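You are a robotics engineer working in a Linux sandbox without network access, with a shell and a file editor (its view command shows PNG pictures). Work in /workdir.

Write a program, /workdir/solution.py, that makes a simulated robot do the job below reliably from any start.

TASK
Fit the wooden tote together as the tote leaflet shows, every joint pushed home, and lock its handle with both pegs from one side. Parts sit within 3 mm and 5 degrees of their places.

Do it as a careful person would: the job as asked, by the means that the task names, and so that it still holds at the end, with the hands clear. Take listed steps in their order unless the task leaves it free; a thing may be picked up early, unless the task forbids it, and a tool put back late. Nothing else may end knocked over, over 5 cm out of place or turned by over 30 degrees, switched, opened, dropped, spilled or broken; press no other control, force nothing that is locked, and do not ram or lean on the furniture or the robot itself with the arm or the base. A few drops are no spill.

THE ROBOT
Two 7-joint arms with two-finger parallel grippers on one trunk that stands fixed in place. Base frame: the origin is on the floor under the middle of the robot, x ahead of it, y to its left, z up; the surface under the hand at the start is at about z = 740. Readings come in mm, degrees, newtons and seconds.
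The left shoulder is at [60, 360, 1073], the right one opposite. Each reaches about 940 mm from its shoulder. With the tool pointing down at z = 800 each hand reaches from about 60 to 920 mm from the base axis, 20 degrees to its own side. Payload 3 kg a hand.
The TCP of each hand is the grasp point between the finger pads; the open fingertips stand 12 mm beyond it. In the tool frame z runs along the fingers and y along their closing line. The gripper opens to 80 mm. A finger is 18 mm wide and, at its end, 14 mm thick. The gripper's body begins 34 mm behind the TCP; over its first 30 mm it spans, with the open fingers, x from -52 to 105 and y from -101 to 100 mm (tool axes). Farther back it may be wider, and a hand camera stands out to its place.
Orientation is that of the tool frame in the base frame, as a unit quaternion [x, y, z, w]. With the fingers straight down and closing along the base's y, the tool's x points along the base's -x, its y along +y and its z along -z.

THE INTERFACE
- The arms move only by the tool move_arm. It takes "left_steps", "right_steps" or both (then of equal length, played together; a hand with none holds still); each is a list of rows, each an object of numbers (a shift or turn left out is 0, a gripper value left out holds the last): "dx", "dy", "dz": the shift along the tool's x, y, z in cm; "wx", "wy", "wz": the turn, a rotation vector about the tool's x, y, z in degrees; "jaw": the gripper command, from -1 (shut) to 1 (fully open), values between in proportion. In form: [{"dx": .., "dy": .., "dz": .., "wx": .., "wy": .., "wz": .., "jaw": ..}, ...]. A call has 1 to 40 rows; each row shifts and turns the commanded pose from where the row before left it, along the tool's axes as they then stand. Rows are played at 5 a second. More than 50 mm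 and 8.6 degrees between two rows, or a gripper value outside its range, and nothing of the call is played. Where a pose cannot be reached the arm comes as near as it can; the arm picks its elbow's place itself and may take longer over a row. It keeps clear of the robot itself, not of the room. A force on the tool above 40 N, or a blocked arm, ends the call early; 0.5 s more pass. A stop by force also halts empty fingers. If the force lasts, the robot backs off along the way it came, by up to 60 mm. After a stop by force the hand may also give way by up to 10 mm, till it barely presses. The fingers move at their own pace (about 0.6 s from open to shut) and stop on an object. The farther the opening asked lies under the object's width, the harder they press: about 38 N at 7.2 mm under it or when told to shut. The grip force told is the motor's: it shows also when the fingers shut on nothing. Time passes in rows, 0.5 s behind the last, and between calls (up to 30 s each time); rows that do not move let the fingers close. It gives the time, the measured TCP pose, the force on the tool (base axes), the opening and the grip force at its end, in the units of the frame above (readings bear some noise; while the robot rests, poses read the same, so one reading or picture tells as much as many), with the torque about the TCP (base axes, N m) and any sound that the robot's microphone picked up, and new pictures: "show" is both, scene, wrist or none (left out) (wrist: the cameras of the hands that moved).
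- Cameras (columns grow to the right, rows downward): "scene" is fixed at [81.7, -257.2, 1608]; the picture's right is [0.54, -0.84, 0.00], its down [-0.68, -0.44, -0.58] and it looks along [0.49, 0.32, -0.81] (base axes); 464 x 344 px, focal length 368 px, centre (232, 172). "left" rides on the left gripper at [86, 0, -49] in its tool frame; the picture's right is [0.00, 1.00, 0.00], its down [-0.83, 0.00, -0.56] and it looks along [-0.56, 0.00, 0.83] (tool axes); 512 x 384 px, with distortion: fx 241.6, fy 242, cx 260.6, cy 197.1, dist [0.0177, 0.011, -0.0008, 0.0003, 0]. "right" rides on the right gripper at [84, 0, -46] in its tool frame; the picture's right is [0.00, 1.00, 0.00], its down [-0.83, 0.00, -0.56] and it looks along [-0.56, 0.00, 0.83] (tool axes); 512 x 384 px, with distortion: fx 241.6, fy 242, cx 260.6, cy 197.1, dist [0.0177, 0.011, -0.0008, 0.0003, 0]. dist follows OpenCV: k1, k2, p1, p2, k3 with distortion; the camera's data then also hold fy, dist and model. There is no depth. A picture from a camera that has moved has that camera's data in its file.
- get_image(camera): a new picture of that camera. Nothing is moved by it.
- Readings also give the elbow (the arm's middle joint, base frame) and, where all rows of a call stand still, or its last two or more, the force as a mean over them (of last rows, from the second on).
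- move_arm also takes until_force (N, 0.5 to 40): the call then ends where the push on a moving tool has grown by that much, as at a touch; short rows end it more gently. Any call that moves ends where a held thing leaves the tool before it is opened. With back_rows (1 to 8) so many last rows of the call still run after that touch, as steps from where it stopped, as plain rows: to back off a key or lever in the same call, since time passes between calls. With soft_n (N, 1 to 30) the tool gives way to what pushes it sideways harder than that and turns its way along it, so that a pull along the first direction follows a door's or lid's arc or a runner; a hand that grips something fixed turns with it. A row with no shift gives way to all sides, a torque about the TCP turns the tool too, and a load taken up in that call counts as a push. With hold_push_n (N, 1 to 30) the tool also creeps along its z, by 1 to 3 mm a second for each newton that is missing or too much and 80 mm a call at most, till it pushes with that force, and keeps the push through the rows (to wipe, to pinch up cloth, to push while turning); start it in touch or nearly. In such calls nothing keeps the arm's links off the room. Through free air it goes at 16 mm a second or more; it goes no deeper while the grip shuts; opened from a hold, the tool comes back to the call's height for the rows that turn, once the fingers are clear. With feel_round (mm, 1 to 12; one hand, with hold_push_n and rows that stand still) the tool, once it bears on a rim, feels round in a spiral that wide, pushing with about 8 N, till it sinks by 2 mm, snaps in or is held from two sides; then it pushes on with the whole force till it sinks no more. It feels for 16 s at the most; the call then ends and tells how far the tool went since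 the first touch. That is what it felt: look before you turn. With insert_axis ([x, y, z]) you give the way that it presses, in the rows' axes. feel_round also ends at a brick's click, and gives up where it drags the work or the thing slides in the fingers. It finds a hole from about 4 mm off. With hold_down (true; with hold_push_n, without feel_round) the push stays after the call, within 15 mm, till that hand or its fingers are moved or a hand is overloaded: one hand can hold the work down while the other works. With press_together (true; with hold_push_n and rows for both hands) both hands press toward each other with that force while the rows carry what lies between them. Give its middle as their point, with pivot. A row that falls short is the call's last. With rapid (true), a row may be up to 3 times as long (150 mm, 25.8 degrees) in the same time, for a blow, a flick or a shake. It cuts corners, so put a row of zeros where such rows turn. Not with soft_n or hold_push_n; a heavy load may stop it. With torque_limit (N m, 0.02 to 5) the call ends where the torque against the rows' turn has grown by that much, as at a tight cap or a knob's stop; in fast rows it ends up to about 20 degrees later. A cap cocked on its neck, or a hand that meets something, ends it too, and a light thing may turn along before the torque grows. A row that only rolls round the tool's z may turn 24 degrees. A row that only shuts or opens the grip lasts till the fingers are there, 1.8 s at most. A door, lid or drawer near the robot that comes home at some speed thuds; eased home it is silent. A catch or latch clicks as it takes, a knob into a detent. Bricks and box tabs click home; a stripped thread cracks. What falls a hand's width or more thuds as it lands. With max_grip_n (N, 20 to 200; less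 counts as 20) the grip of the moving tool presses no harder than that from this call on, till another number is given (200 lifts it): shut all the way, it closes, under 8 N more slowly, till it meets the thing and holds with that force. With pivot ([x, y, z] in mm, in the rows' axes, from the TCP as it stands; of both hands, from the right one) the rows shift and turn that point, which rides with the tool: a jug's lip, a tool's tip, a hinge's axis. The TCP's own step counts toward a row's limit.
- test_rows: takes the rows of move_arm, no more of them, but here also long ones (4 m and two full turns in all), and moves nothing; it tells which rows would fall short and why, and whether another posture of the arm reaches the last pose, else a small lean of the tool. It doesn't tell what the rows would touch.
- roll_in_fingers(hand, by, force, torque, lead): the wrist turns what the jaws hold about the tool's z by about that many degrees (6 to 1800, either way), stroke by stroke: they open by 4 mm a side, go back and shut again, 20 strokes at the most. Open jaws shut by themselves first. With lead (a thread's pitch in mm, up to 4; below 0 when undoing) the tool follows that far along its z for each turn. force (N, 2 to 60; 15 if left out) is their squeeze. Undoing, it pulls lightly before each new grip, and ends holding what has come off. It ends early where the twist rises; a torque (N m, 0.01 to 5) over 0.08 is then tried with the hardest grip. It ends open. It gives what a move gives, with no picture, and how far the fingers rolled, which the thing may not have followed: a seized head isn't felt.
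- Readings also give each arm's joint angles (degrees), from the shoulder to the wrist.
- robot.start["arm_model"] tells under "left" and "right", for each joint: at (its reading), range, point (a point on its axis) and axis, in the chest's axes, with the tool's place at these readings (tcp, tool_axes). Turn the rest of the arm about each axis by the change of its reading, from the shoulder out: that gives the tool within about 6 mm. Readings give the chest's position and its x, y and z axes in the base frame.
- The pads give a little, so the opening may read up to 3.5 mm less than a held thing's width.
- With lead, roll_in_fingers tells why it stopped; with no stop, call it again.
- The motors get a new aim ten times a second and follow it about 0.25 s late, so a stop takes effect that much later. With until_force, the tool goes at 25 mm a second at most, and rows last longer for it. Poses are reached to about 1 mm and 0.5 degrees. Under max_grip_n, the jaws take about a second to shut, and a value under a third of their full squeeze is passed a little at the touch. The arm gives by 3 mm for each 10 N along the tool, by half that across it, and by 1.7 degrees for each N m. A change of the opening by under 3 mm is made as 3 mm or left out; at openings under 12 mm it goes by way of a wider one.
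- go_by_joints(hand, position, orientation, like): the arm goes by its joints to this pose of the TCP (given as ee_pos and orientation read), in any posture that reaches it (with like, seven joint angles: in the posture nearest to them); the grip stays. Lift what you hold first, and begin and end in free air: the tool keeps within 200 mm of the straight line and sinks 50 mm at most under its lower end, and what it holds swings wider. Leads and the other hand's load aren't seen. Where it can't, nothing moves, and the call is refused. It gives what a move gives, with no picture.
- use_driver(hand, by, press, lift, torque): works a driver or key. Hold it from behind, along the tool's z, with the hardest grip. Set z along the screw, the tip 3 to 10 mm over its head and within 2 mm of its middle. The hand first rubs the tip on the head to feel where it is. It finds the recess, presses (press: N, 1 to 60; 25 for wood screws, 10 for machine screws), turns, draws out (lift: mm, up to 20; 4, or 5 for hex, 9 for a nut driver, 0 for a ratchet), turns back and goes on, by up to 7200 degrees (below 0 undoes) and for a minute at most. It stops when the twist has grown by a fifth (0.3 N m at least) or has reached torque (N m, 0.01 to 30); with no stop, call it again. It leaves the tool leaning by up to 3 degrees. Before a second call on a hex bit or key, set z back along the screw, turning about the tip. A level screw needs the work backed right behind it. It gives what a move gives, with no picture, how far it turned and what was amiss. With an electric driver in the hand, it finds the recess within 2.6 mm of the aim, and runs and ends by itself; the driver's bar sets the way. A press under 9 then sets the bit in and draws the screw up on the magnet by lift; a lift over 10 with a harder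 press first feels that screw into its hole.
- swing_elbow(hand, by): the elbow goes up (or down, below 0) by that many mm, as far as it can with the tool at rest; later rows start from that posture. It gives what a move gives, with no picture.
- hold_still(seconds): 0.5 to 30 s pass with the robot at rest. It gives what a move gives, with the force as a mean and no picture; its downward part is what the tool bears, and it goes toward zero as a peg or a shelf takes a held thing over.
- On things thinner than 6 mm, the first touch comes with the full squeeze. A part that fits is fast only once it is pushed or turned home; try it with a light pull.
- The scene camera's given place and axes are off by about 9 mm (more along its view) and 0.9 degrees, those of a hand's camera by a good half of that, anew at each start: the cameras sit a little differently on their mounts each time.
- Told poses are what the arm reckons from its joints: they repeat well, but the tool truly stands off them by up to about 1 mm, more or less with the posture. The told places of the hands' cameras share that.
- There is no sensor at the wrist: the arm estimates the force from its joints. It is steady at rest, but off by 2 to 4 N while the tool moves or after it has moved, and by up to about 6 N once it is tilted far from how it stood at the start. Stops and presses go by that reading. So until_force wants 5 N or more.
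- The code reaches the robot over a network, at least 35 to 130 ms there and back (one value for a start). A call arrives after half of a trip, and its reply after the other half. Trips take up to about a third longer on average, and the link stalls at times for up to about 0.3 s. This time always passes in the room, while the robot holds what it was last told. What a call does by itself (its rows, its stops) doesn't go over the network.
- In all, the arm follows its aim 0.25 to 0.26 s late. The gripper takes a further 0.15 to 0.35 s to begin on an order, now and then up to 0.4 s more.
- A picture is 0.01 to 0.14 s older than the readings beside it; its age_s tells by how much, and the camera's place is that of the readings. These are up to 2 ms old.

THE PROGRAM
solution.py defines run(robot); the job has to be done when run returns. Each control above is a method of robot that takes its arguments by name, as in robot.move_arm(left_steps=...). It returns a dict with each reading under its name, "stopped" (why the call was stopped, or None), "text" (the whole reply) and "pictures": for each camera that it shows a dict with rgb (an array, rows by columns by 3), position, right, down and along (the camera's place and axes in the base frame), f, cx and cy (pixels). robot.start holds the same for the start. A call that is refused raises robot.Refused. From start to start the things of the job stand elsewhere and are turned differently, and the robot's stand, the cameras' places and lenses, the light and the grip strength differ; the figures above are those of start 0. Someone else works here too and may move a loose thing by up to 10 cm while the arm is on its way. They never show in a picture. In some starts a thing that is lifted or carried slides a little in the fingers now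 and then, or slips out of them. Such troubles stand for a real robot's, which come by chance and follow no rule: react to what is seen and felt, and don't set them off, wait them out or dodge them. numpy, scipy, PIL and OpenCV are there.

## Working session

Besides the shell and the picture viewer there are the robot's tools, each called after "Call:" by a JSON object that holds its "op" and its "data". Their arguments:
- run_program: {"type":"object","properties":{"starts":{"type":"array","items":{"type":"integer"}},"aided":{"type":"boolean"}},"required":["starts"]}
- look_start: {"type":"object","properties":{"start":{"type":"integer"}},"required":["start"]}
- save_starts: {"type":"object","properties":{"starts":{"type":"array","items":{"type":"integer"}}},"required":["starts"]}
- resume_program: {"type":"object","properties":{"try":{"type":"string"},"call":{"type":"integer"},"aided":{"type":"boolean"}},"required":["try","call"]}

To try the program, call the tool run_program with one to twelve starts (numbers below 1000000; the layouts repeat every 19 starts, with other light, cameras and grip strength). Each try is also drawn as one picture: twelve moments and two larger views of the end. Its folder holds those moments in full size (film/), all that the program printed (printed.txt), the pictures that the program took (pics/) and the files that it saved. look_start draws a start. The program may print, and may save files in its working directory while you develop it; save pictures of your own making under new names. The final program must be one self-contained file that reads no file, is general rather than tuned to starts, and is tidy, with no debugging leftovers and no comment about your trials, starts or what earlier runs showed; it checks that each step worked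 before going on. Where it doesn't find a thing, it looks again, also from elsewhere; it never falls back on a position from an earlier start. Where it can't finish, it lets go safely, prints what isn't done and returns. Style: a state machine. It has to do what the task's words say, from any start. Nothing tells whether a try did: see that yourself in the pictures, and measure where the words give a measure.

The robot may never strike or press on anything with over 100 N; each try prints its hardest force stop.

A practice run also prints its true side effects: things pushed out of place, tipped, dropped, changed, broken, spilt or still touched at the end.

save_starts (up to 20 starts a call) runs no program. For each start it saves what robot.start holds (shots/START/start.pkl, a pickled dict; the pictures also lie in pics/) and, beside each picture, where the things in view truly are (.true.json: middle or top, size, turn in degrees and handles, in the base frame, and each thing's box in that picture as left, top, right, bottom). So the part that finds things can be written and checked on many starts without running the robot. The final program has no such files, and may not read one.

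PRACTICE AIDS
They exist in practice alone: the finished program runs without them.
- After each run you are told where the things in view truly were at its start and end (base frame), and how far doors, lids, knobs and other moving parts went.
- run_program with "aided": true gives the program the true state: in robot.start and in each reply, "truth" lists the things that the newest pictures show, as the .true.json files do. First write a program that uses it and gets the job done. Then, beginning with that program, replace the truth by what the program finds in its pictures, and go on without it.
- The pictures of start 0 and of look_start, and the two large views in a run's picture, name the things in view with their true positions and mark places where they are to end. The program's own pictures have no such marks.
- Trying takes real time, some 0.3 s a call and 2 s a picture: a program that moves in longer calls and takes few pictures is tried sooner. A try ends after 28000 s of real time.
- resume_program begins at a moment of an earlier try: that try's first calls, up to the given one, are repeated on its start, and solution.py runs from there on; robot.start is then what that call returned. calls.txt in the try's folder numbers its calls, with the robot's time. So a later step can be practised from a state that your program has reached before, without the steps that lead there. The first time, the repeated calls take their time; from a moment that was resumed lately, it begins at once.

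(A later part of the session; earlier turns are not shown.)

```bash
cd /workdir; cat src/40_plan*
```

```text
# ---------------------------------------------------------------- planning

HAND_BODY = [block(-20, 20, -103, 103, -60, -34), block(-27, 27, -103, 103, -80, -60), block(-33, 33, -103, 103, -106, -80),
             block(-52, -20, -18, 18, -82, -41), block(74, 113, -14, 14, -86, -48), block(27, 86, -14, 14, -100, -70),
             block(-47, 47, -47, 47, -240, -106), block(-90, 90, -47, 47, -150, -112), block(-47, 47, -90, 90, -150, -112)]
LEAFLET_LEAN = np.radians(27)
AMPLE = 14.0        # a clearance beyond which more is no better


@functools.cache
def hand_shape(gap):
    return Shape(None, HAND_BODY + finger_blocks(gap), pitch=8.0)


def clearance(shape, pose, things):
    """Least distance of a solid at that pose from the things, up to AMPLE."""
    least = AMPLE
    for thing in things:
        seen = inv(thing.pose) @ pose
        if np.linalg.norm(seen[:3, 3]) > shape.radius + thing.shape.radius + AMPLE:
            continue
        for solid, points in ((thing.shape, apply(seen, shape.points)), (shape, apply(inv(seen), thing.shape.points))):
            near = ((points > solid.bounds[0] - least) & (points < solid.bounds[1] + least)).all(1)
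            least = solid.distance(points[near]).min(initial=least)
    return least


class Room:
    """What the arms have to keep clear of."""

    def __init__(self, wall, leaflet):
        self.wall, self.leaflet, self.things = wall, leaflet, []

    def free(self, points):
        """Least distance of the points from the wall and the leaflets."""
        x, y, z = points.T
        ahead = (self.leaflet - x) * np.cos(LEAFLET_LEAN) + (z - TABLE).clip(None, 360) * np.sin(LEAFLET_LEAN)
        return min(ahead.min(), self.wall - 8 - y.max())

    def hand_room(self, tool, gap, spare=()):
        """Clearance of the hand at that pose; the spare things are not counted."""
        shape = hand_shape(round(gap))
        points = apply(tool, shape.points)
        things = [thing for thing in self.things if thing.holder is None and thing not in spare]
        return min(self.free(points), points[:, 2].min() - TABLE + 4, clearance(shape, tool, things))

    def arm_room(self, arm, joints):
        return self.free(arm.chain.forward(joints)[1][3:]) - 75

    def posture(self, arm, poses):
        """The easiest posture in which the arm passes through these poses: (strain, joints at the last pose)."""
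        best = np.inf, None
        for swivel in (0, -30, 30):
            for joints in arm.chain.postures(poses[0], swivel):
                strain = 0
                for pose in poses:
                    joints = arm.chain.solve(pose, joints, swivel)
                    if joints is None or (room := self.arm_room(arm, joints)) < 0:
                        break
                    strain = max(strain, arm.chain.strain(joints) + (max(0, 40 - room) / 20) ** 2)
                else:
                    if strain < best[0]:
                        best = strain, joints
            if best[0] < 0.6:
                break
        return best


class Grip:
    """A way to hold a part: the tool's pose in the part's frame, and how the open hand stands off that as it closes."""

    def __init__(self, point, yaw, tilt, width, opening, cost=0.0, aside=0, lean=0):
        self.tool = shift(*point) @ turn(Z, yaw) @ DOWN @ turn(Y, tilt)
        self.onset = self.tool @ shift(y=aside) @ turn(X, lean)
        self.width, self.opening = width, opening + 2 * abs(aside)
        self.cost = cost + (tilt / 35) ** 2 + abs(aside) / 12 + abs(lean) / 7
        self.name = point, yaw, tilt, aside, lean


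def mirrored(pairs):
    return sorted({(side * a, side * b) for a, b in pairs for side in (-1, 1)})


TILTS = (-30, -15, 0, 15, 30)
GRIPS = {
    "end": [Grip((0, 0, 113), yaw, tilt, 60, 80) for yaw in (-90, 90) for tilt in TILTS],
    "side": [Grip((x, 0, 42), yaw, tilt, 12, 28, (x / 45) ** 2 + (tilt < 0)) for x in (-66, -16, 0, 16, 66) for yaw in (0, 180) for tilt in TILTS],
    "divider": [Grip((x * side, 0, 49), 90 - 90 * side, tilt, 12, 26, (x / 45) ** 2) for side in (-1, 1)
                for x, tilt in ((26, 45), (30, 40), (36, 35), (42, 30), (48, 25), (56, 20), (62, 15), (62, 10))],
    "lid": [Grip((0, 0, 22), yaw, tilt, 20, 40, 0, *offset) for yaw in range(0, 360, 15) for tilt in TILTS
            for offset in mirrored([(0, 0), (14, 0), (12, 10)])],
    "handle": [Grip((x, 0, 7), yaw, tilt, 26, 42, (x / 45) ** 2, *offset) for x in (-70, -35, 0, 35, 70) for yaw in (0, 180)
               for tilt in (0, 20) for offset in mirrored([(0, 0), (10, 0), (18, 0), (6, 10), (14, 10), (6, 18), (14, 18)])],
    "peg": [Grip((-12 - tilt / 7, 0, 0), 180, tilt, 18, 28, 0, *offset) for tilt in (-15, 0, 15, 30)
            for offset in mirrored([(0, 0), (10, 0), (0, 10), (0, 20), (10, 10), (10, 20), (-10, 20)])],
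}

ORDER = ("end", "side", "divider", "lid", "handle", "peg")
SEATS = {       # in the floor's frame
    "end": [shift(x) @ turn(Z, 90) for x in (-100, 100)],
    "side": [shift(0, y) for y in (-50, 50)],
    "divider": [shift(x) @ turn(Z, 90) for x in (-38, 38)],
    "lid": [shift(z=56)],
    "handle": [shift(z=120)],
    "peg": [shift(x, -30 * side, 120) @ turn(Z, 90 * side) for side in (-1, 1) for x in (-100, 100)],
}
TRAVEL = {"end": 17, "side": 56, "divider": 56, "lid": 6, "handle": 30, "peg": 63}      # from first touch to home
LEADS = {"end": -17, "side": 14, "divider": 14, "lid": -6, "handle": -15}      # height of the edge that has to find its way
PEG_TIP = 63 * X
PRESS_POINTS = {"end": (0, 0, 135), "side": (0, 0, 56), "divider": (0, 0, 56), "lid": (0, 0, 27), "handle": (0, 0, 15), "peg": (-16, 0, -5)}


def short_of(kind, seat, distance):
    """A part's pose that far short of its seat."""
    return seat @ (shift(x=-distance) if kind == "peg" else shift(z=distance))


def cramp(room):
    return np.inf if room < 2.5 else 3 * ((AMPLE - room) / (AMPLE - 2.5)) ** 3


def plan_move(room, arms, part, seat):
    """The cheapest way to bring the part to the seat, or None.

    It is (cost, arm, grip, the seat as the part will stand, how far above that it has to be let go).
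    """
    kind, best = part.kind, (np.inf,)
    seats = [seat @ turn(Z, flip) for flip in ((0,) if kind == "peg" else (0, 180))]
    for grip in sorted(GRIPS[kind], key=lambda grip: grip.cost):
        if grip.cost > best[0]:
            break
        pick = grip.cost + cramp(room.hand_room(part.pose @ grip.onset, grip.opening, [part]))
        puts = [(*min((pick + short / 7 + cramp(room.hand_room(shift(z=short) @ seat @ grip.tool, grip.width + 8, [part]) + 3 * (kind == "peg")), short)
                      for short in ((10, 14, 18, 23) if kind == "divider" else (0,))), seat) for seat in seats if pick < best[0]]
        for arm in arms if any(put[0] < best[0] for put in puts) else ():
            reach = room.posture(arm, [shift(z=up) @ part.pose @ grip.onset for up in (0, 90)])[0]
            for cost, short, seat in puts:
                if cost + reach < best[0]:
                    way = [pose @ grip.tool for pose in (seat, shift(z=40) @ short_of(kind, seat, TRAVEL[kind]))]
                    best = min(best, (cost + reach + room.posture(arm, way)[0], arm, grip, seat, short), key=lambda move: move[0])
    return best if len(best) > 1 else None


def plan_press(room, arms, part, seat):
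    """The easiest way to press a part home with shut fingers: the arm, the tool's pose in the part's frame and the joints."""
    kind, best = part.kind, (np.inf,)
    for tilt, yaw in itertools.product((0, 15, -15, 30), {"peg": (180,), "end": (90, 270)}.get(kind, (0, 90, 180, 270))):
        edge = 9 if kind == "peg" else -9 * np.sign(tilt)
        tool = Grip(PRESS_POINTS[kind], yaw, tilt, 0, 0).tool @ shift(-edge, 0, -12)
        cost = (tilt / 20) ** 2 + cramp(room.hand_room(seat @ tool, 0, [part]) + 3)
        for arm in arms if cost < best[0] else ():
            strain, joints = room.posture(arm, [seat @ tool, shift(z=70) @ part.pose @ tool])
            best = min(best, (cost + strain, arm, tool, joints), key=lambda press: press[0])
    if len(best) == 1:
        raise Trouble(f"there is no way to press the {kind} home")
    return best[1:]
```

```bash
cd /workdir; cat src/50_job*
```

```text
# ---------------------------------------------------------------- the job

SURVEY = {      # what each camera looks at first: target, distance, bearing, slope
    "left": [((690, 200, TABLE), 430, 0, 66), ((660, 500, TABLE), 430, 45, 60), ((660, 60, TABLE), 400, -65, 60)],
    "right": [((720, -80, TABLE), 430, 0, 66), ((640, 160, TABLE), 400, 70, 60), ((640, -160, TABLE), 400, -35, 64)],
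}
PARKED = {"left": shift(260, 400, 1340) @ DOWN, "right": shift(360, -420, 1150) @ DOWN}
STIFFNESS = 2.1     # of the arm, N/mm
TALLEST = TABLE + 160
ON_TABLE = np.array([15, 15, 0.5, 0.1, 0.1, 8])
WIDE = (16, 14, 12, 9, 7, 5, 4, 3, 2.5, 2, 2)


IN_HAND = np.array([4, 0.5, 4, 0.1, 4, 0.3])
LID_IN_HAND = np.array([4, 0.5, 4, 0.5, 4, 3])
ON_STAND = np.array([5, 5, 1, 0.5, 0.5, 4])
NUDGED = np.array([5, 5, 1, 0.3, 0.3, 3])
IN_JOINT = np.array([2, 2, 5, 1, 2, 1])
IN_HOLE = np.array([5, 0.7, 0.7, 0, 1, 1])

ACROSS = [(0, 0), (0, 0.6), (0, -0.6), (0.4, 0), (0, 1.2), (0, -1.2), (1.2, 0), (-1.2, 0), (1.2, 0.6), (-1.2, -0.6),
          (1.2, -0.6), (-1.2, 0.6), (0, 1.8), (0, -1.8)]
ALONG = [(0, 0), (0.8, 0), (-0.8, 0), (0, 0.4), (0, -0.4), (1.6, 0), (-1.6, 0), (0.8, 0.4), (-0.8, -0.4), (2.4, 0), (-2.4, 0)]
AROUND = [(0, 0), *[radius * np.array([np.sin(angle), np.cos(angle)]) for radius, count in ((0.9, 5), (1.8, 9))
                    for angle in np.arange(count) * 4 * np.pi / count]]
LAP = [(56, 6, ACROSS), (28, -6, ALONG)]    # first into the slots, a little to one end; then along them till the notches meet
STAGES = {      # where edges meet on the way in: distance from home, shift along the joint before it, offsets to try
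    "end": [(17, 0, ACROSS)], "side": LAP, "divider": LAP, "lid": [(6, 0, AROUND)], "handle": [],
}


FORKING = [     # the handle's way into its forks; see tipped()
    [(-3.5, -3.5, -3.5, -4, -4, 0), (-3.5, -3.5, -3.5, -4, -8, 22), (-3.5, -3.5, -3.5, 4.5, -5, 22)],
    [(-3.5, 0, -3.5, 4.5, -5, 22)], [(2.5, 0, -3.5, 4.5, -5, 22)], [(2.5, 0.3, -3.5, 4.5, 4.5, 22)], [(2.5, 1, 1, 4.5, 4.5, 22)],
    [(2, 3, 3, 4.5, 4.5, 10), (1.5, 4, 4, 5, 5, 4), (1.5, 4.2, 4.2, 7, 7, 0)], [(0, 0, 0, 7, 7, 0)], [(0, 0, 0, 12, 12, 0)]]


def tipped(lead, side, along, across1, across2, depth1, depth2, roll):
    """The handle's pose off its seat, rolled so that its lower edge on that side hangs lowest.

    The edge stands across toward that side, and depth deep, in the leading fork (1) and in the other (2).
    """
    edge = shift(0, 9 * side, -15)
    middle = shift(lead * along, side * (across1 + across2) / 2, TRAVEL["handle"] - (depth1 + depth2) / 2)
    slant = twist(np.array([0, 0, 0, 0, depth1 - depth2, side * (across1 - across2)]) * lead / 200)
    return middle @ edge @ slant @ turn(X, -side * roll) @ inv(edge)


class Job:
    """The state machine.  Each state is a method that returns the next state."""

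    def __init__(self, robot):
        self.robot = robot
        self.arms = [Arm(robot, hand) for hand in HANDS]
        self.room = Room(540, 820)
        self.tote = []
        self.arm = self.part = self.grip = self.seat = self.short = None
        self.presses = 0

    def run(self, state):
        troubles = 0
        while state:
            snapshot(self, state)
            try:
                state = state()
            except Trouble as trouble:
                log("Trouble:", trouble)
                troubles += 1
                state = self.recover if troubles < 6 else None

    def withdraw(self):
        """Draw the held part straight out of its joint, if it is in it."""
        arm, kind = self.arm, self.part.kind
        held = arm.pose @ self.part.pose
        inside = TRAVEL[kind] + 12 - self.shortfall(Thing(kind, held), self.home())
        if inside > 0 and apart(held, self.home())[0] < TRAVEL[kind] + 25:
            way = short_of(kind, self.home(), inside + 8)[:3, 3] - self.home()[:3, 3]
            arm.line(shift(*way) @ arm.aim, 6)

    def recover(self):
        arm, part = self.arm, self.part
        arm.rest()
        if arm.load and arm.gap > self.grip.width - 4:
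            self.withdraw()
            return self.bring
        log("LOST", part.kind, show(arm.pose), "from", show(self.origin))
        arm.jaws(80)
        if part.holder:
            part.pose, part.holder, arm.load = self.origin, None, None
        views = []
        for arm in self.arms:
            self.park(self.other(arm))
            for sight in SURVEY[arm.hand]:
                self.go(arm, gaze(arm, *sight))
                views.append(arm.look())
        body = Body([part], ON_TABLE if part.kind in ("lid", "handle") else ON_STAND)
        fit(views, [body], self.room.things, COARSE)
        log("REFIT", views[0].id, told(body), check(part))
        return self.choose if body.match > 0.65 else None

    # ------------------------------------------------------------ moving about

    def outline(self, arm, tool):
        """Points on the hand and its load with the tool at that pose."""
        points = hand_shape(round(arm.gap)).points
        if arm.load:
            points = np.vstack([points, apply(arm.load.pose, arm.load.shape.points)])
        return apply(tool, points)

    def raised(self, arm, tool, joints, least):
        """A pose above the given one from which the arm can swing over everything, drawn in by least or more, and its joints."""
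        rise = max(0, TALLEST + 45 - self.outline(arm, tool)[:, 2].min())
        inward = unit((arm.chain.points[0] - tool[:3, 3]) * (1, 1, 0))
        for pull in range(least, 200, 15):
            pose = shift(*(pull * inward + rise * Z)) @ tool
            found = arm.chain.solve(pose, joints, joints[2])
            if found is not None and found[3] > 45:
                return pose, found
        raise Trouble("no room to lift the hand")

    def swing_room(self, arm, first, last):
        """Least distance of the hand and its load from the wall and the leaflets on a way by the joints."""
        return min(self.room.free(self.outline(arm, arm.chain.forward(joints)[0])) for joints in np.linspace(first, last, 12))

    def travel(self, arm, target, joints):
        """Lift the hand, swing it over to above the target and lower it there."""
        here = arm.aim
        for pull in (0, 60, 120):
            (start, first), (over, last) = self.raised(arm, here, arm.joints, pull), self.raised(arm, target, joints, pull)
            if self.swing_room(arm, first, last) < 12 and pull < 120:
                continue
            if apart(start, arm.aim)[0] > 10 and not arm.path([shift(z=start[2, 3] - arm.aim[2, 3]) @ arm.aim, start][-1 - bool(pull):], 30):
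                raise Trouble("the hand was stopped as it rose")
            if arm.swing(over, last):
                break
        else:
            raise Trouble("the arm did not get over")
        if not arm.path([shift(z=over[2, 3] - target[2, 3]) @ target, target][-1 - bool(pull):], 30):
            raise Trouble("the hand was stopped as it came down")

    def go(self, arm, target):
        _, joints = self.room.posture(arm, [target])
        if joints is None:
            raise Trouble("out of reach")
        self.travel(arm, target, joints)

    def park(self, arm):
        if apart(arm.aim, PARKED[arm.hand])[0] > 20:
            self.go(arm, PARKED[arm.hand])

    def other(self, arm):
        return self.arms[1 - self.arms.index(arm)]

    # ------------------------------------------------------------ finding the things

    def survey(self):
        views = [arm.view(self.robot.start) for arm in self.arms]
        for arm in self.arms:
            self.park(self.other(arm))
            for sight in SURVEY[arm.hand]:
                self.go(arm, gaze(arm, *sight))
                views.append(arm.look())
        bodies = []
        for name, group in kit().items():
            plan = Plan(views)
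            _, place = plan.spot(group, 1)[0]
            bodies.append(Body([Thing(thing.kind, place @ thing.pose) for thing in group], ON_TABLE, place @ shift(z=TABLE)))
            fit(views, bodies[-1:], self.room.things, WIDE if name == "floor" else COARSE, self.arms if name == "floor" else ())
            self.room.things += bodies[-1].things
        fit(views, bodies, (), COARSE, self.arms)
        log("survey", [round(b.match, 2) for b in bodies], [untwist(inv(a.told_mount) @ a.mount)[:3] for a in self.arms])
        self.room.wall, self.room.leaflet = plan.wall(), plan.leaflet()
        log("wall", self.room.wall, self.room.leaflet)
        self.tote = bodies[0].things[:]
        return self.choose

    def loose(self, kind):
        return [thing for thing in self.room.things if thing.kind == kind and thing not in self.tote]

    def choose(self):
        kind = next((kind for kind in ORDER if self.loose(kind)), None)
        if kind is None:
            return self.finish
        floor = self.tote[0].pose
        taken = [inv(floor) @ thing.pose for thing in self.tote if thing.kind == kind]
        seats = [seat for seat in SEATS[kind] if all(apart(seat, pose)[0] > 65 for pose in taken)]
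        if kind == "peg" and taken:
            seats = [seat for seat in seats if apart(seat, taken[0])[1] < 20 or seat[1, 3] * taken[0][1, 3] > 0]
        parts = self.loose(kind)
        moves = {(p, s): plan_move(self.room, self.arms, part, floor @ seat) for p, part in enumerate(parts) for s, seat in enumerate(seats)}
        best = None
        for order in itertools.permutations(range(len(seats)), len(parts)):
            if kind == "peg" and len({seats[s][1, 3] for s in order}) > 1:
                continue
            costs = [moves[p, s][0] if moves[p, s] else 100 for p, s in enumerate(order)]
            p = int(np.argmin(costs))
            if best is None or sum(costs) < best[0]:
                best = sum(costs), parts[p], moves[p, order[p]]
        _, self.part, move = best
        if move is None:
            raise Trouble(f"no way to bring the {kind}")
        cost, self.arm, self.grip, seat, self.short = move
        self.seat, self.presses = inv(floor) @ seat, 0
        log("choose", kind, self.arm.hand, round(cost, 1), self.grip.name, self.short)
        return self.fetch

    # ------------------------------------------------------------ taking a part

    def fetch(self):
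        arm, part, grip = self.arm, self.part, self.grip
        self.origin = part.pose
        self.park(self.other(arm))
        arm.jaws(grip.opening)
        _, joints = self.room.posture(arm, [shift(z=up) @ part.pose @ grip.onset for up in (0, 90)])
        self.travel(arm, shift(z=90) @ part.pose @ grip.onset, joints)
        views = []
        for up in (90, 35):
            if views:
                arm.line(shift(z=up) @ part.pose @ grip.onset)
            views.append(arm.look())
            body = Body([part], ON_TABLE if part.kind in ("lid", "handle") else ON_STAND)
            fit(views, [body], self.room.things, COARSE)
            log("  see", part.kind, views[-1].id, told(body), check(part))
            if body.match < 0.45:
                raise Trouble(f"the {part.kind} is not where it was")
        if not arm.line(part.pose @ grip.onset, 10, until_force=12):
            raise Trouble(f"the fingers met something at the {part.kind}")
        arm.jaws(0)
        log("  gap", arm.gap, arm.force)
        if abs(arm.gap - grip.width) > 3:
            raise Trouble(f"the fingers missed the {part.kind}")
        part.pose, part.holder, arm.load = inv(grip.tool), arm, part
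        if not (arm.line(shift(z=40) @ arm.aim, 10) and arm.line(shift(z=50) @ arm.aim)):
            raise Trouble(f"the {part.kind} stuck as it was lifted")
        self.in_hand(arm.look())
        return self.bring

    def check_grip(self):
        if self.arm.gap < self.grip.width - 4:
            raise Trouble(f"the {self.part.kind} slipped out of the fingers")

    def in_hand(self, view, others=None):
        """Find how the part lies between the pads: it can slide and pivot on them, but hardly leave their plane."""
        self.check_grip()
        part, others = self.part, others or self.room.things
        body = Body([part], LID_IN_HAND if part.kind == "lid" else IN_HAND, part.pose @ self.grip.tool)
        x, _, z, _, pivot, _ = untwist(body.frame)
        body.first = flat = twist(np.array([x, 0, z, 0, pivot, 0]))
        fit([view], [body], others, COARSE)
        if body.match < 0.75:
            down = view.tool[2, :3] * (-1, 0, -1)
            slides = [shift(*down * slide) @ flat @ turn(Y, pivot) for slide in range(0, 26, 2) for pivot in np.arange(-24, 25, 1.5)]
            best_fit([view], body, slides, others)
        body.first = np.eye(4)
        log("  in hand", view.id, told(body), self.arm.gap)

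    # ------------------------------------------------------------ fitting a part

    def level_tote(self):
        """The tote as a body to be fitted, set level on the table."""
        floor = self.tote[0].pose
        tote = Body(self.tote, NUDGED)
        tote.first = shift(*floor[:2, 3], TABLE + 18) @ turn(Z, heading(floor))
        tote.put(tote.first)
        return tote

    def sight(self, views, tote):
        views.append(self.arm.look())
        self.in_hand(views[-1])
        fit(views, [tote], self.room.things, COARSE if len(views) == 1 else FINE)
        log("  tote", told(tote), check(self.tote[0]))
        if tote.match < 0.6:
            raise Trouble("the tote is not where it was")

    def tool_for(self, distance, up=0):
        """The tool's pose with the held part that far short of its seat."""
        return shift(z=up) @ short_of(self.part.kind, self.home(), distance) @ inv(self.part.pose)

    def overlook(self):
        """A pose above the seat from which the camera looks down on the nearer joint."""
        kind = self.part.kind
        tool = self.tool_for(TRAVEL[kind] + (10 if kind == "peg" else 5), 50)
        aside = 65 * self.near_side() * self.home()[:3, 1] if kind == "handle" else 0
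        return shift(*unit(tool[:3, 0] * (1, 1, 0)) * (40 if kind in ("side", "handle") else 0) + aside) @ tool

    def home(self):
        """Where the part is to go."""
        return self.tote[0].pose @ self.seat

    def near_side(self):
        """1 if the arm's shoulder lies on the positive side across the joint, else -1."""
        return np.sign(apply(inv(self.home()), self.arm.chain.points[0])[1])

    def bring(self):
        travel = TRAVEL[self.part.kind]
        _, joints = self.room.posture(self.arm, [self.tool_for(0), self.tool_for(travel, 40)])
        self.travel(self.arm, self.overlook(), joints)
        return self.align

    def align(self):
        arm, hover = self.arm, TRAVEL[self.part.kind] + (6 if self.part.kind == "peg" else 12)
        views, tote = [], self.level_tote()
        if apart(arm.aim, self.overlook())[0] > 5:
            arm.path([self.tool_for(hover, 43), self.overlook()])
        self.sight(views, tote)
        arm.path([self.tool_for(hover, 43), shift(z=2) @ self.tool_for(hover) @ turn(Z, 1.3)], 15)
        arm.line(self.tool_for(hover))
        for _ in range(2):
            self.sight(views, tote)
            miss = untwist(inv(arm.pose) @ self.tool_for(hover))
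            log("  askew", miss * [1, 1, 1, 57, 57, 57])
            if np.degrees(np.linalg.norm(miss[3:])) < 0.3:
                break
            arm.settle(arm.aim @ twist(miss))
        return self.start_peg if self.part.kind == "peg" else self.insert

    def tip(self):
        """How far the leading edge of the held part stands from home, in the seat's axes."""
        lead = LEADS[self.part.kind] * Z
        return apply(inv(self.home()) @ self.arm.pose @ self.part.pose, lead) - lead

    def insert(self):
        """Lower the part into its joint.  Where it lands on an edge, lift it a little and try beside that."""
        arm, part, kind, axes = self.arm, self.part, self.part.kind, self.home()[:3, :3]
        for distance in (6, 3):
            arm.line(shift(*axes @ ((0, 0, TRAVEL[kind] + distance) - self.tip())) @ arm.aim, 8)
        goal, idle = shift(*axes[:, 2] * -self.tip()[2]) @ arm.aim @ part.pose, arm.rest()
        log("    from", self.tip()); torque0 = arm.torque

        def advance(*stops, **options):
            """Aim the leading edge at these places in turn.  True if it got to the last one freely."""
            arm.path([shift(*axes @ stop) @ goal @ inv(part.pose) for stop in stops], 5, rest=2, **options)
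            lag = self.tip()[2] - stops[-1][2] + (arm.force - idle) @ axes[:, 2] / STIFFNESS
            log("    ", np.array(stops[-1]), self.tip(), ((arm.force - idle) @ axes).round(1), (arm.torque - torque0) @ axes, round(lag, 1))
            self.check_grip()
            return not arm.stopped and lag < 2.3

        def shifted():
            """Look whether the part has moved in the fingers; if so, it is aimed anew."""
            held = part.pose
            self.in_hand(arm.look())
            moved = np.abs(apply(inv(held) @ part.pose, part.shape.bounds) - part.shape.bounds).max()
            if moved < 0.7:
                part.pose = held
            return moved

        aside = np.zeros(2)
        if kind == "handle":
            seat = self.home()
            lead, side = np.sign(arm.pose[:3, 0] @ seat[:3, 0]), self.near_side()
            for way in FORKING:
                arm.path([seat @ tipped(lead, side, *stop) @ inv(seat) @ goal @ inv(part.pose) for stop in way], 4, rest=2)
                log("    roll", way[-1], self.tip(), ((arm.force - idle) @ axes).round(1))
            if shifted() > 3.5:
                raise Trouble("the handle caught on a fork")
        for catch, along, taps in STAGES[kind]:
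            stops = [(*aside, catch + 4)] if catch < TRAVEL[kind] else []
            for aside in aside + (along, 0) + np.array(taps):
                if advance(*stops, (*aside, catch + 2), (*aside, catch - 3.7)) and (catch < 10 or advance((*aside, catch - 9))):
                    break
                stops = [(*aside, catch + 3)]
                arm.line(shift(*axes @ stops[0]) @ goal @ inv(part.pose), 8)
                shifted()
            else:
                raise Trouble(f"the {kind} did not go in")
        if not advance((*aside, max(self.short, 2)), until_force=10) and self.tip()[2] > self.short + 6:
            raise Trouble(f"the {kind} stuck in its joint")
        if not self.short:
            advance((*aside, -8))
            advance((*aside, 0))
        return self.release

    def gauge(self, fork, travel):
        """Look at the fork, which may have given way or sprung back by up to travel mm, and find where it stands."""
        view, body = self.arm.look(), Body([fork], np.array([1, 1, 1, 0.3, 1, 2]))
        frames = [fork.pose @ shift(x, y, z) for x in np.arange(min(travel, 0) - 1.6, max(travel, 0) + 1.7, 0.4)
                  for y in np.arange(-2, 2.1, 0.4) for z in (-1.6, -0.8, 0, 0.8)]
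        best_fit([view], body, frames, [self.part, *[thing for thing in self.tote if thing.kind in ("side", "handle")]], 4, FINE)
        self.told = f"{view.id} {body.match:.2f} {untwist(inv(self.home()) @ fork.pose)[:3].round(1)}"
        return view

    def start_peg(self):
        """Start the peg in its hole.  The tote slides before a caught peg is felt, so each step is watched."""
        arm, peg, seat = self.arm, self.part, self.home()
        fork, start = Thing("fork", seat), arm.aim
        aim, mouth, depth = apply(inv(seat) @ arm.pose @ peg.pose, PEG_TIP) * X, 0, -2

        def advance(*stops):
            """Move the tip to these depths behind the mouth of the hole; gives where it then stands from the mouth."""
            nonlocal mouth, depth
            arm.path([shift(*seat[:3, :3] @ ((mouth + stop) * X - aim)) @ start for stop in stops], 4)
            self.check_grip()
            view = self.gauge(fork, stops[-1] - depth if stops[-1] > 0 else -5)
            if stops[-1] < 0:
                self.in_hand(view, [fork])
            tip = apply(inv(fork.pose) @ arm.pose @ peg.pose, PEG_TIP)
            mouth, depth = apply(inv(seat), fork.pose[:3, 3])[0], tip[0]
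            log("    tip", round(stops[-1], 1), self.told, tip.round(1), (arm.force @ seat[:3, :3]).round(1))
            return tip

        for rise in (0, -1.3, 1.3, -2.6):
            for _ in range(4):
                miss = (advance(-12, -2) - (0, 0, rise)) * (0, 1, 1)
                if np.linalg.norm(miss) < 0.5:
                    break
                aim = aim + 0.8 * miss
            if all(advance(stop)[0] > least for stop, least in ((4, 0.8), (9, 4.5), (17, 12), (26, 22.5), (32, 27))):
                self.follow(fork.pose @ inv(self.seat))
                return self.release
            if mouth > 6:
                break
        self.follow(fork.pose @ inv(self.seat))
        raise Trouble("the peg did not go in")

    def follow(self, floor):
        """Shift the tote as a push on the peg does: it turns about a point beyond its middle."""
        slid = apply(inv(self.home()), (floor @ self.seat)[:3, 3])[0]
        Body(self.tote, NUDGED).put(self.pushed(slid))

    def pushed(self, distance, arm=200):
        """The floor's pose if a push on the peg moves the fork that far, turning the tote about a point arm mm from it."""
        pivot = shift(self.seat[0, 3] - np.sign(self.seat[0, 3]) * arm)
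        degrees = np.degrees(distance / arm) * self.seat[1, 0] * np.sign(self.seat[0, 3])
        return self.tote[0].pose @ pivot @ turn(Z, degrees) @ inv(pivot)

    def release(self):
        arm, part = self.arm, self.part
        arm.jaws(self.grip.width + 8)
        part.pose, part.holder, arm.load = arm.pose @ part.pose, None, None
        arm.line(shift(z=70) @ arm.aim, 15)
        return self.check

    def shortfall(self, part, seat):
        """How far the ends of a part stand from home along its way in."""
        ends = part.shape.bounds * X
        away = apply(inv(seat) @ part.pose, ends) - ends
        return -away[:, 0].mean() if part.kind == "peg" else away[:, 2].max()

    def check(self):
        """Look whether the part is home."""
        part, kind, view = self.part, self.part.kind, self.arm.look()
        tote = self.level_tote()
        best_fit([view], tote, [self.pushed(slid, arm) for slid in range(-4, 21, 2) for arm in (120, 200, 400)]
                 if kind == "peg" else [tote.frame], self.room.things, 2)
        part.pose = self.home()
        body = Body([part], IN_HOLE if kind == "peg" else IN_JOINT)
        fit([view], [body], self.room.things, COARSE)
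        if body.match < 0.75 or kind == "peg":
            best_fit([view], body, [body.frame] + [short_of(kind, self.home(), distance) @ turn(Y, pivot) for distance in range(TRAVEL[kind] + 2)
                                                   for pivot in ((0, -2) if kind == "peg" else range(-12, 13, 2))], self.room.things, 4)
        short = self.shortfall(part, self.home())
        log("  seated", view.id, told(body), told(tote), check(part), "short", round(short, 1))
        if min(body.match, tote.match) < 0.5:
            raise Trouble(f"the {kind} is not seen in its joint")
        if short < (1.5 if kind == "peg" else 2.5) + 0.4 * self.presses:
            part.pose = self.home()
            self.tote.append(part)
            return self.choose
        if self.presses == 5:
            raise Trouble(f"the {kind} does not go home")
        return self.press

    def press(self):
        """Push the part on with the shut fingers: a board right home, a peg in short stages."""
        part, kind, seat = self.part, self.part.kind, self.home()
        self.presses += 1
        self.arm, tool, joints = plan_press(self.room, self.arms, part, seat)
        arm, short = self.arm, self.shortfall(part, seat)
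        log("  press", arm.hand, round(short, 1))
        self.park(self.other(arm))
        arm.jaws(0)
        start = short_of(kind, seat, short + 7) @ tool
        self.travel(arm, shift(z=70) @ start, joints)
        if not (arm.line(shift(z=25) @ start) and arm.line(start, 8, until_force=10)):
            raise Trouble(f"the fingers met something at the {kind}")
        if kind == "peg":
            stop = short - 18 if short > 21 else -3.5
            arm.line(shift(z=2) @ short_of(kind, seat, stop) @ tool, 4, rest=2, until_force=12)
            part.pose = short_of(kind, seat, max(stop, 0))
        else:
            arm.line(short_of(kind, seat, -10) @ tool, 4, until_force=18)
        log("    pressed", apply(inv(seat) @ arm.pose @ inv(tool), np.zeros(3)), arm.force)
        arm.path([short_of(kind, arm.aim @ inv(tool), 8) @ tool, shift(z=70) @ short_of(kind, seat, 10) @ tool], 15)
        return self.check

    def finish(self):
        for arm in self.arms:
            self.park(arm)
```

```bash
cd /workdir; cat dev/log.py dev/main.py dev/build.py dev/ed.py dev/lib.py dev/t5.py dev/top.py dev/brief.py dev/t7.py dev/crop.py
```

```text
# ---- dev instrumentation
import pickle as _pk, time as _tm, traceback as _tb, base64 as _b64
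_LOG=open('log.txt','w'); _VIEWS=[]; _T0=_tm.time(); _N=[0]; _TRUE={}; _SNAP={}; BIAS={}; _NOW=[0]
np.set_printoptions(precision=2,suppress=True,linewidth=220)
def log(*a): print(*a,file=_LOG,flush=True)
def show(T): return f"{T[:3,3].round(2)} yaw {heading(T):.2f} tilt {np.degrees(T[2,:2]).round(2)}"
def told(b): return f"m {b.match:.2f}/{b.count} {(untwist(inv(b.first)@b.frame)*[1,1,1,57,57,57]).round(1)}"
_NAMES={'peg':'locking peg','long stand':'long board stand','short stand':'short board stand','peg rest':'peg rest'}
def check(t):
    P=t.pose if t.holder is None else t.holder.pose@t.pose
    c=apply(P,t.shape.bounds.mean(0)); L=[np.array(x['centre']) for x in _TRUE.get('now',[]) if x['name']==_NAMES.get(t.kind,'tote '+t.kind)]
    return 'true-est '+str(min((p-c for p in L),key=np.linalg.norm).round(1)) if L else ''
_view0=Arm.view
def _view(self,reply):
    v=_view0(self,reply)
    v.id=len(_VIEWS); p=dict(reply['pictures'][self.hand]); p['rgb']=cv2.imencode('.png',p['rgb'])[1]
    tr=reply.get('truth'); _TRUE['now']=tr if isinstance(tr,list) else sum((x if isinstance(x,list) else x.get('things',[]) for x in tr.values()),[]) if tr else []
    _VIEWS.append(dict(hand=self.hand,picture=p,tool=v.tool,gap=self.gap,told=self.told_mount,mount=getattr(self,'mount',self.told_mount).copy(),joints=self.joints,truth=_TRUE['now'],t=reply.get('time_s'),
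        things=[(t.kind,t.place(v)) for t in _JOB[0].room.things] if _JOB else []))
    return v
Arm.view=_view; _JOB=[]
def dump(): _pk.dump(_VIEWS,open('views.pkl','wb')); _pk.dump(_SNAP,open('snap.pkl','wb'))
_read0=Arm.read
def _read(self,reply):
    _read0(self,reply); _NOW[0]=reply['time_s']; self.squeeze=reply[self.hand+'_gripper_force']; self.torque=np.array(reply[self.hand+'_ft_torque'])
    t=reply.get('text','')
    for l in t.split('\n'):
        if 'click' in l or 'thud' in l or 'sound' in l: log('    SOUND',l[:200])
    if reply.get('stopped'): log('    STOP',self.hand,reply['stopped'][:150])
Arm.read=_read
def _enc(x,memo):
    if isinstance(x,(list,tuple,set)): return type(x)(_enc(y,memo) for y in x) if type(x) in (list,tuple) else [_enc(y,memo) for y in x]
    if isinstance(x,dict): return {k:_enc(v,memo) for k,v in x.items()}
    if isinstance(x,View): return None
    if type(x).__name__ in globals() and hasattr(x,'__dict__') and type(x).__module__==Job.__module__:
        if id(x) not in memo:
            memo[id(x)]=None; memo[id(x)]=(type(x).__name__,{k:_enc(v,memo) for k,v in vars(x).items() if k not in ('robot','shape')})
        return f'@{id(x)}'
    return x
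def snapshot(J,state):
    _JOB[:]=[J]
    log(f'== {state.__name__} t={_NOW[0]} real={_tm.time()-_T0:.0f}')
    memo={}; root=_enc(J,memo); _SNAP[_NOW[0]]=dict(state=state.__name__,memo=_pk.dumps(memo),root=root)
def _blank(robot):
    keep=Arm.__init__; Arm.__init__=lambda *a:None; J=Job(robot); Arm.__init__=keep; return J
def restore(robot,blob):
    S=_pk.loads(_b64.b64decode(blob))
    if 'memo' not in S: return restore_old(robot,S)
    memo=_pk.loads(S['memo']); O={f'@{i}':_blank(robot) if c=='Job' else object.__new__(globals()[c]) for i,(c,_) in memo.items()}
    def dec(x):
        if isinstance(x,str): return O.get(x,x)
        if type(x) in (list,tuple): return type(x)(dec(y) for y in x)
        return {k:dec(v) for k,v in x.items()} if isinstance(x,dict) else x
    for i,(c,d) in memo.items():
        o=O[f'@{i}']; vars(o).update(dec(d))
        if c=='Thing': o.shape=SHAPES[o.kind]
        if c=='Arm': o.robot=robot; aim=o.aim; o.read(robot.start); o.aim=aim
    J=O[S['root']]; _JOB[:]=[J]
    return J,getattr(J,S['state'])
def restore_old(robot,S):
    J=_blank(robot); J.arms=[]
    for h,d in zip(HANDS,S['arms']):
        a=Arm.__new__(Arm); a.robot,a.hand,a.side=robot,h,1 if h=='left' else -1; a.read(robot.start); vars(a).update(d)
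        a.chain=Chain.__new__(Chain); vars(a.chain).update(d['chain']); J.arms.append(a)
    A=J.arms; Job.__init__(J,robot,A) if Job.__init__.__code__.co_argcount>2 else None
    J.room=Room(*S['wall']); T=J.room.things=[Thing(k,p,None if h is None else A[h]) for k,p,h in S['things']]
    g=lambda i: None if i is None else T[i]
    for a in A: a.load=g(a.load)
    J.tote=[T[i] for i in S['tote']]; J.part=g(S['part']); J.seat=S['seat']; J.short=S.get('short',0); J.origin=S.get('origin'); J.arm=None if S['arm'] is None else A[S['arm']]; J.grip=None
    if S['grip']: J.grip=Grip.__new__(Grip); vars(J.grip).update(S['grip'])
    _JOB[:]=[J]
    return J,getattr(J,S['state'])
def run(robot):
    try:
        if robot.start['time_s']>1: J,st=restore(robot,BLOBS[min(BLOBS,key=lambda t:abs(t-robot.start['time_s']))])
        else: J=Job(robot); st=J.survey
        if 'experiment' in globals(): experiment(J,st)
        else: J.run(st)
    except Exception: log(_tb.format_exc())
    log('END',_NOW[0]); dump()
"""build.py [extra.py] [run:time ...]"""
import sys,glob,pickle,base64,os
os.chdir('/workdir'); a=sys.argv[1:]
s=''.join(open(f).read() for f in sorted(glob.glob('src/*.py')))+open('dev/log.py').read()
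if a and a[0].endswith('.py'): s+=open(a.pop(0)).read()
blobs={}
for x in a:
    run,t=x.split(':')
    S=pickle.load(open(f'runs/{run}/snap.pkl','rb')); t=min(S,key=lambda u:abs(u-float(t))); blobs[t]=base64.b64encode(pickle.dumps(S[t])).decode()
    print(run,S[t]['state'],t,'call',min((l.split() for l in open(f'runs/{run}/calls.txt')),key=lambda l:abs(float(l[1])-t))[0])
open('solution.py','w').write(s+f'BLOBS={blobs!r}\n'+open('dev/main.py').read()); compile(open('solution.py').read(),'s','exec')
def sub(p,a,b):
    p='/workdir/'+p; s=open(p).read(); assert s.count(a)==1,(p,a,s.count(a)); open(p,'w').write(s.replace(a,b))
def between(p,a,b,new):
    p='/workdir/'+p; s=open(p).read(); i=s.index(a); j=s.index(b,i) if b else len(s); open(p,'w').write(s[:i]+new+s[j:])
import glob, pickle, sys, time
exec(''.join(open(f).read() for f in sorted(glob.glob('/workdir/src/*.py'))))
from mont import grid
np.set_printoptions(precision=2,suppress=True,linewidth=200)
_A=np.radians(34.23)
M0=np.eye(4); M0[:3,:3]=np.array([[0,1,0],[-np.cos(_A),0,-np.sin(_A)],[-np.sin(_A),0,np.cos(_A)]]).T; M0[:3,3]=86,0,-49.3
class FakeArm:
    def __init__(s,name): s.name=name; s.mount=M0.copy(); s.told_mount=M0.copy(); s.pose=np.eye(4)
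def oldviews(path,arms):
    out=[]
    for d in pickle.load(open(path,'rb')):
        if 'tcp' not in d: out.append(None); continue
        p=d['pictures'][d['cam']]; u,_,vt=np.linalg.svd(np.array([p['right'],p['down'],p['along']]).T)
        T=np.eye(4); T[:3,:3]=u@vt@M0[:3,:3].T; T[:3,3]=d['tcp'][0]
        gap=d['last'][d['cam']+'_finger_gap'] if 'last' in d else 80
        v=View(arms[d['cam']],p,T,gap); v.d=d; out.append(v)
    return out
def draw(view,things,k=2,others=None,label=None):
    im=cv2.resize(view.rgb[:,:,::-1],None,fx=k,fy=k,interpolation=cv2.INTER_CUBIC)
    tones=view.tones
    for t in things:
        P,W=visible_edges(view,t,list(things)+list(others or []))
        if not len(P): continue
        T=t.place(view); uv=view.project(apply(T,P))[0]; al=view.project(apply(T,P+W))[0]-uv
        off,c=find_edges(tones,uv,unit(al)[:,::-1]*(-1,1),2)
        for p,o,cc in zip(uv,off,c):
            col=(0,255,0) if abs(o)<0.6 and cc>3 else ((255,255,0) if cc<=3 else (255,0,255))
            cv2.circle(im,tuple((((p+.5)*k-.5)*16).astype(int)),14 if k>1 else 8,col,-1,cv2.LINE_AA,4)
    if label: cv2.putText(im,label,(5,18),0,0.55,(0,0,255),2)
    return im
def rect(v,T,w,h,k=6,plane='xz',gain=1.0):
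    from v0 import ticks
    a,b=np.meshgrid(np.arange(-w*k,w*k+1)/k,np.arange(h[1]*k,h[0]*k-1,-1)/k)
    P=np.zeros((a.size,3)); P[:,'xyz'.index(plane[0])]=a.ravel(); P[:,'xyz'.index(plane[1])]=b.ravel()
    uv=v.pixels(apply(inv(v.camera)@T,P)).reshape(*a.shape,2).astype(np.float32)
    return ticks(cv2.remap(v.rgb[:,:,::-1].copy(),uv[...,0],uv[...,1],cv2.INTER_CUBIC),w,h,k,gain)
def at(x,y,z,yaw): return shift(x,y,z)@turn(Z,yaw)
def show(T): return f"{T[:3,3].round(2)} yaw {heading(T):.2f} tilt {np.degrees(T[2,:2]).round(2)}"

def load(path):
    D=pickle.load(open(path+'/views.pkl','rb')); arms={}; V=[]
    for d in D:
        if d['hand'] not in arms:
            a=arms[d['hand']]=FakeArm(d['hand']); a.hand=d['hand']; a.told_mount=d['told']; a.mount=d['told'].copy()
        if d['picture']['rgb'].ndim<3: d['picture']['rgb']=cv2.imdecode(d['picture']['rgb'],1)
        v=View(arms[d['hand']],d['picture'],d['tool'],d['gap']); v.d=d; V.append(v)
    return V,arms
def sheet(V,n=4,k=1.0,path='/workdir/tmp/m.png'):
    ims=[]
    for i,v in enumerate(V):
        im=cv2.resize(v.rgb[:,:,::-1],None,fx=k,fy=k,interpolation=cv2.INTER_AREA if k<1 else cv2.INTER_CUBIC); cv2.putText(im,str(i),(5,18),0,.6,(0,0,255),2); ims.append(im)
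    cv2.imwrite(path,grid(ims,n))
def ortho(V,z=740,xs=(250,1200),ys=(-600,950),res=2.5):
    gx,gy=np.meshgrid(np.arange(xs[1],xs[0],-res),np.arange(ys[1],ys[0],-res),indexing='ij')
    P=np.c_[gx.ravel(),gy.ravel(),np.full(gx.size,z)]
    out=np.zeros((gx.size,3),np.uint8); best=np.full(gx.size,-1.)
    for v in V:
        uv,ok=v.project(P); q=unit(v.camera[:3,3]-P)[:,2]*ok
        m=ok&(q>best); best[m]=q[m]; i=uv[m].round().astype(int); out[m]=v.rgb[i[:,1],i[:,0],::-1]
    im=out.reshape(*gx.shape,3).copy()
    for x in range(300,1200,100): cv2.putText(im,str(x),(0,int((xs[1]-x)/res)+4),0,.35,(0,255,255),1); cv2.line(im,(28,int((xs[1]-x)/res)),(im.shape[1],int((xs[1]-x)/res)),(0,160,160),1) if x%200==0 else 0
    for y in range(-400,1000,200): cv2.putText(im,str(y),(int((ys[1]-y)/res)-10,im.shape[0]-4),0,.35,(0,255,255),1); cv2.line(im,(int((ys[1]-y)/res),0),(int((ys[1]-y)/res),im.shape[0]-15),(0,160,160),1)
    return im
import json
def truth(s):
    out={}
    for f in glob.glob(f'/workdir/shots/{s%19}/pics/*.true.json'):
        for t in json.load(open(f))['things']: out[(t['name'],tuple(t['centre']))]=t
    return list(out.values())
def true_scene(s):
    """Room built from the saved truth and survey fits."""
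    T=truth(s); th=[]; g=lambda n:[t for t in T if t['name']==n]
    for n,k,z in (('tote floor','floor',758),('tote end','end',760),('tote side','side',760),('tote divider','divider',760),('tote lid','lid',746),('tote handle','handle',755)):
        for t in g(n): th.append(Thing(k,at(*t['centre'][:2],z,t['yaw']+(90 if k=='lid' else 0))))
    for t in g('locking peg'): th.append(Thing('peg',at(*t['centre'][:2],760,t['yaw']-90)@shift(-24)))
    of=lambda k:[t for t in th if t.kind==k]
    d=max(of('divider'),key=lambda t:t.pose[1,3]); th.append(Thing('long stand',d.pose@shift(0,27,-20)))
    d=of('side'); T0=d[0].pose.copy(); T0[:3,3]=(d[0].pose[:3,3]+d[1].pose[:3,3])/2; th.append(Thing('short stand',T0@shift(z=-20)))
    d=of('peg'); T0=d[0].pose.copy(); T0[:3,3]=(d[0].pose[:3,3]+d[1].pose[:3,3])/2; th.append(Thing('peg rest',T0@shift(27,0,-20)))
    w=max((t['centre'] for t in g('wing nut')),key=lambda c:c[1])
    r=Room(w[1]+1030,w[0]+288); r.things=th; return r
def fake_arms():
    st=pickle.load(open('/workdir/shots/0/start.pkl','rb')); A=[]
    for h in HANDS:
        a=FakeArm(h); a.hand=h; a.chain=Chain(st,h); A.append(a)
    return A
from lib import *
A=fake_arms()
for s in range(19):
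    r=true_scene(s)
    t0=time.time(); floor=r.things[0]; line=f'{s:2d}'
    for k in ORDER:
        parts=[t for t in r.things if t.kind==k]; seats=[floor.pose@x for x in SEATS[k]]
        groups=[seats[:2],seats[2:]] if k=='peg' else [seats]
        opts=[]
        for g in groups:
            for perm in itertools.permutations(g):
                ms=[plan_move(r,A,p,x) for p,x in zip(parts,perm)]; opts.append((sum(m[0] if m else 100 for m in ms),ms,perm))
        _,ms,perm=min(opts,key=lambda o:o[0])
        for p,m,x in zip(parts,ms,perm):
            if not m: line+=f' | {k} NONE'; p.pose=x; continue
            c,arm,grip,seat,short=m; n=grip.name; p.pose=seat
            if c>4.5: line+=f' | {k[0]}{arm.hand[0].upper()} {c:.1f} {n[0][0]:.0f},{n[2]}'+(f',{n[3]},{n[4]}' if n[3] or n[4] else '')+(f' s{short}' if short else '')
    print(line,f'{time.time()-t0:.0f}s')
from lib import *
COL={'pine':(120,190,230),'red':(40,40,190),'brown':(30,60,110),'orange':(40,130,230),'blue':(190,120,60),None:(0,0,0)}
def top(r,k=0.42,extra=(),label=''):
    W,H=int(1150*k),int(680*k); im=np.full((H,W,3),(170,190,160),np.uint8)
    px=lambda P:np.int32(np.c_[(800-P[:,1])*k,(980-P[:,0])*k])
    items=[(t.shape,t.pose if t.holder is None else t.holder.pose@t.pose) for t in r.things]
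    boxes=[(apply(T,np.array(list(itertools.product(*b.T)))),s.paint) for s,T in items for b in s.hull]
    for P,paint in sorted(boxes,key=lambda b:b[0][:,2].max()): cv2.fillConvexPoly(im,cv2.convexHull(px(P)),COL[paint])
    for s,T in extra:
        for b in s.hull: cv2.polylines(im,[cv2.convexHull(px(apply(T,np.array(list(itertools.product(*b.T))))))],True,(0,0,0),1)
    cv2.line(im,*map(tuple,px(np.array([[r.leaflet,800],[r.leaflet,-350]])).tolist()),(255,255,255),2); cv2.line(im,*map(tuple,px(np.array([[300,r.wall],[980,r.wall]])).tolist()),(0,0,0),2)
    for y in (360,-360):
        for R in (650,800): cv2.circle(im,tuple(px(np.array([[60,y]]))[0].tolist()),int(R*k),(128,128,128),1)
    cv2.putText(im,label,(5,18),0,.6,(0,0,255),2); return im
if __name__=='__main__':
    cv2.imwrite('/workdir/tmp/m.png',grid([top(true_scene(int(s)),label=s) for s in sys.argv[1:]],3))
import sys,re,glob
for d in sorted(glob.glob(f'/workdir/runs/{sys.argv[1]}*')):
    print('#',d.split('/')[-1]); pat=sys.argv[2] if len(sys.argv)>2 else 'choose |Trouble|Error|STOP|SOUND|END|NOT'
    for l in open(d+'/log.txt'):
        if re.search(pat,l) and not l.startswith('== choose'): print(l.rstrip()[:170])
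from lib import *
def pic(run,i,k=2):
    V,A=load('/workdir/runs/'+run); v=V[i]; v.arm.mount=v.d['mount']; T=[Thing(k_,p) for k_,p in v.d['things']]
    return draw(v,T,k,label=f'{run} {i}')
if __name__=='__main__': cv2.imwrite('../tmp/m.png',grid([pic(a.split(':')[0],int(a.split(':')[1]),float(sys.argv[2])) for a in sys.argv[3:]],int(sys.argv[1])))
import sys; sys.path.insert(0,'/workdir/dev')
from lib import *
V,A=load('/workdir/runs/'+sys.argv[1]); ims=[]
x0,x1,y0,y1=map(int,sys.argv[2].split(',')); k=float(sys.argv[3])
for i in map(int,sys.argv[5:]):
    im=cv2.resize(V[i].rgb[y0:y1,x0:x1,::-1],None,fx=k,fy=k,interpolation=cv2.INTER_CUBIC); cv2.putText(im,str(i),(5,18),0,.6,(0,0,255),2); ims.append(im)
cv2.imwrite('/workdir/tmp/m.png',grid(ims,int(sys.argv[4])))
```

```bash
cd /workdir; ls runs | tail -30; ls shots; cat runs/038_start25/printed.txt | cut -c1-170 | head -120; du -sh runs; df -h . | tail -1
```

```text
020_start2
021_start2
022_start2
023_start2
024_start2
025_start2
026_start2
027_start2
028_start2
029_start2
030_start2
031_start2
032_start2
033_start2
034_start19
034_start22
034_start23
034_start24
034_start25
034_start26
034_start27
034_start28
034_start29
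034_start30
034_start31
034_start32
035_start30
036_start25
037_start27
038_start25
0
1
10
11
12
13
14
15
16
17
18
2
3
4
5
6
7
8
9
1.8G	runs
/dev/vda        252G  3.2G   78G   4% /
```

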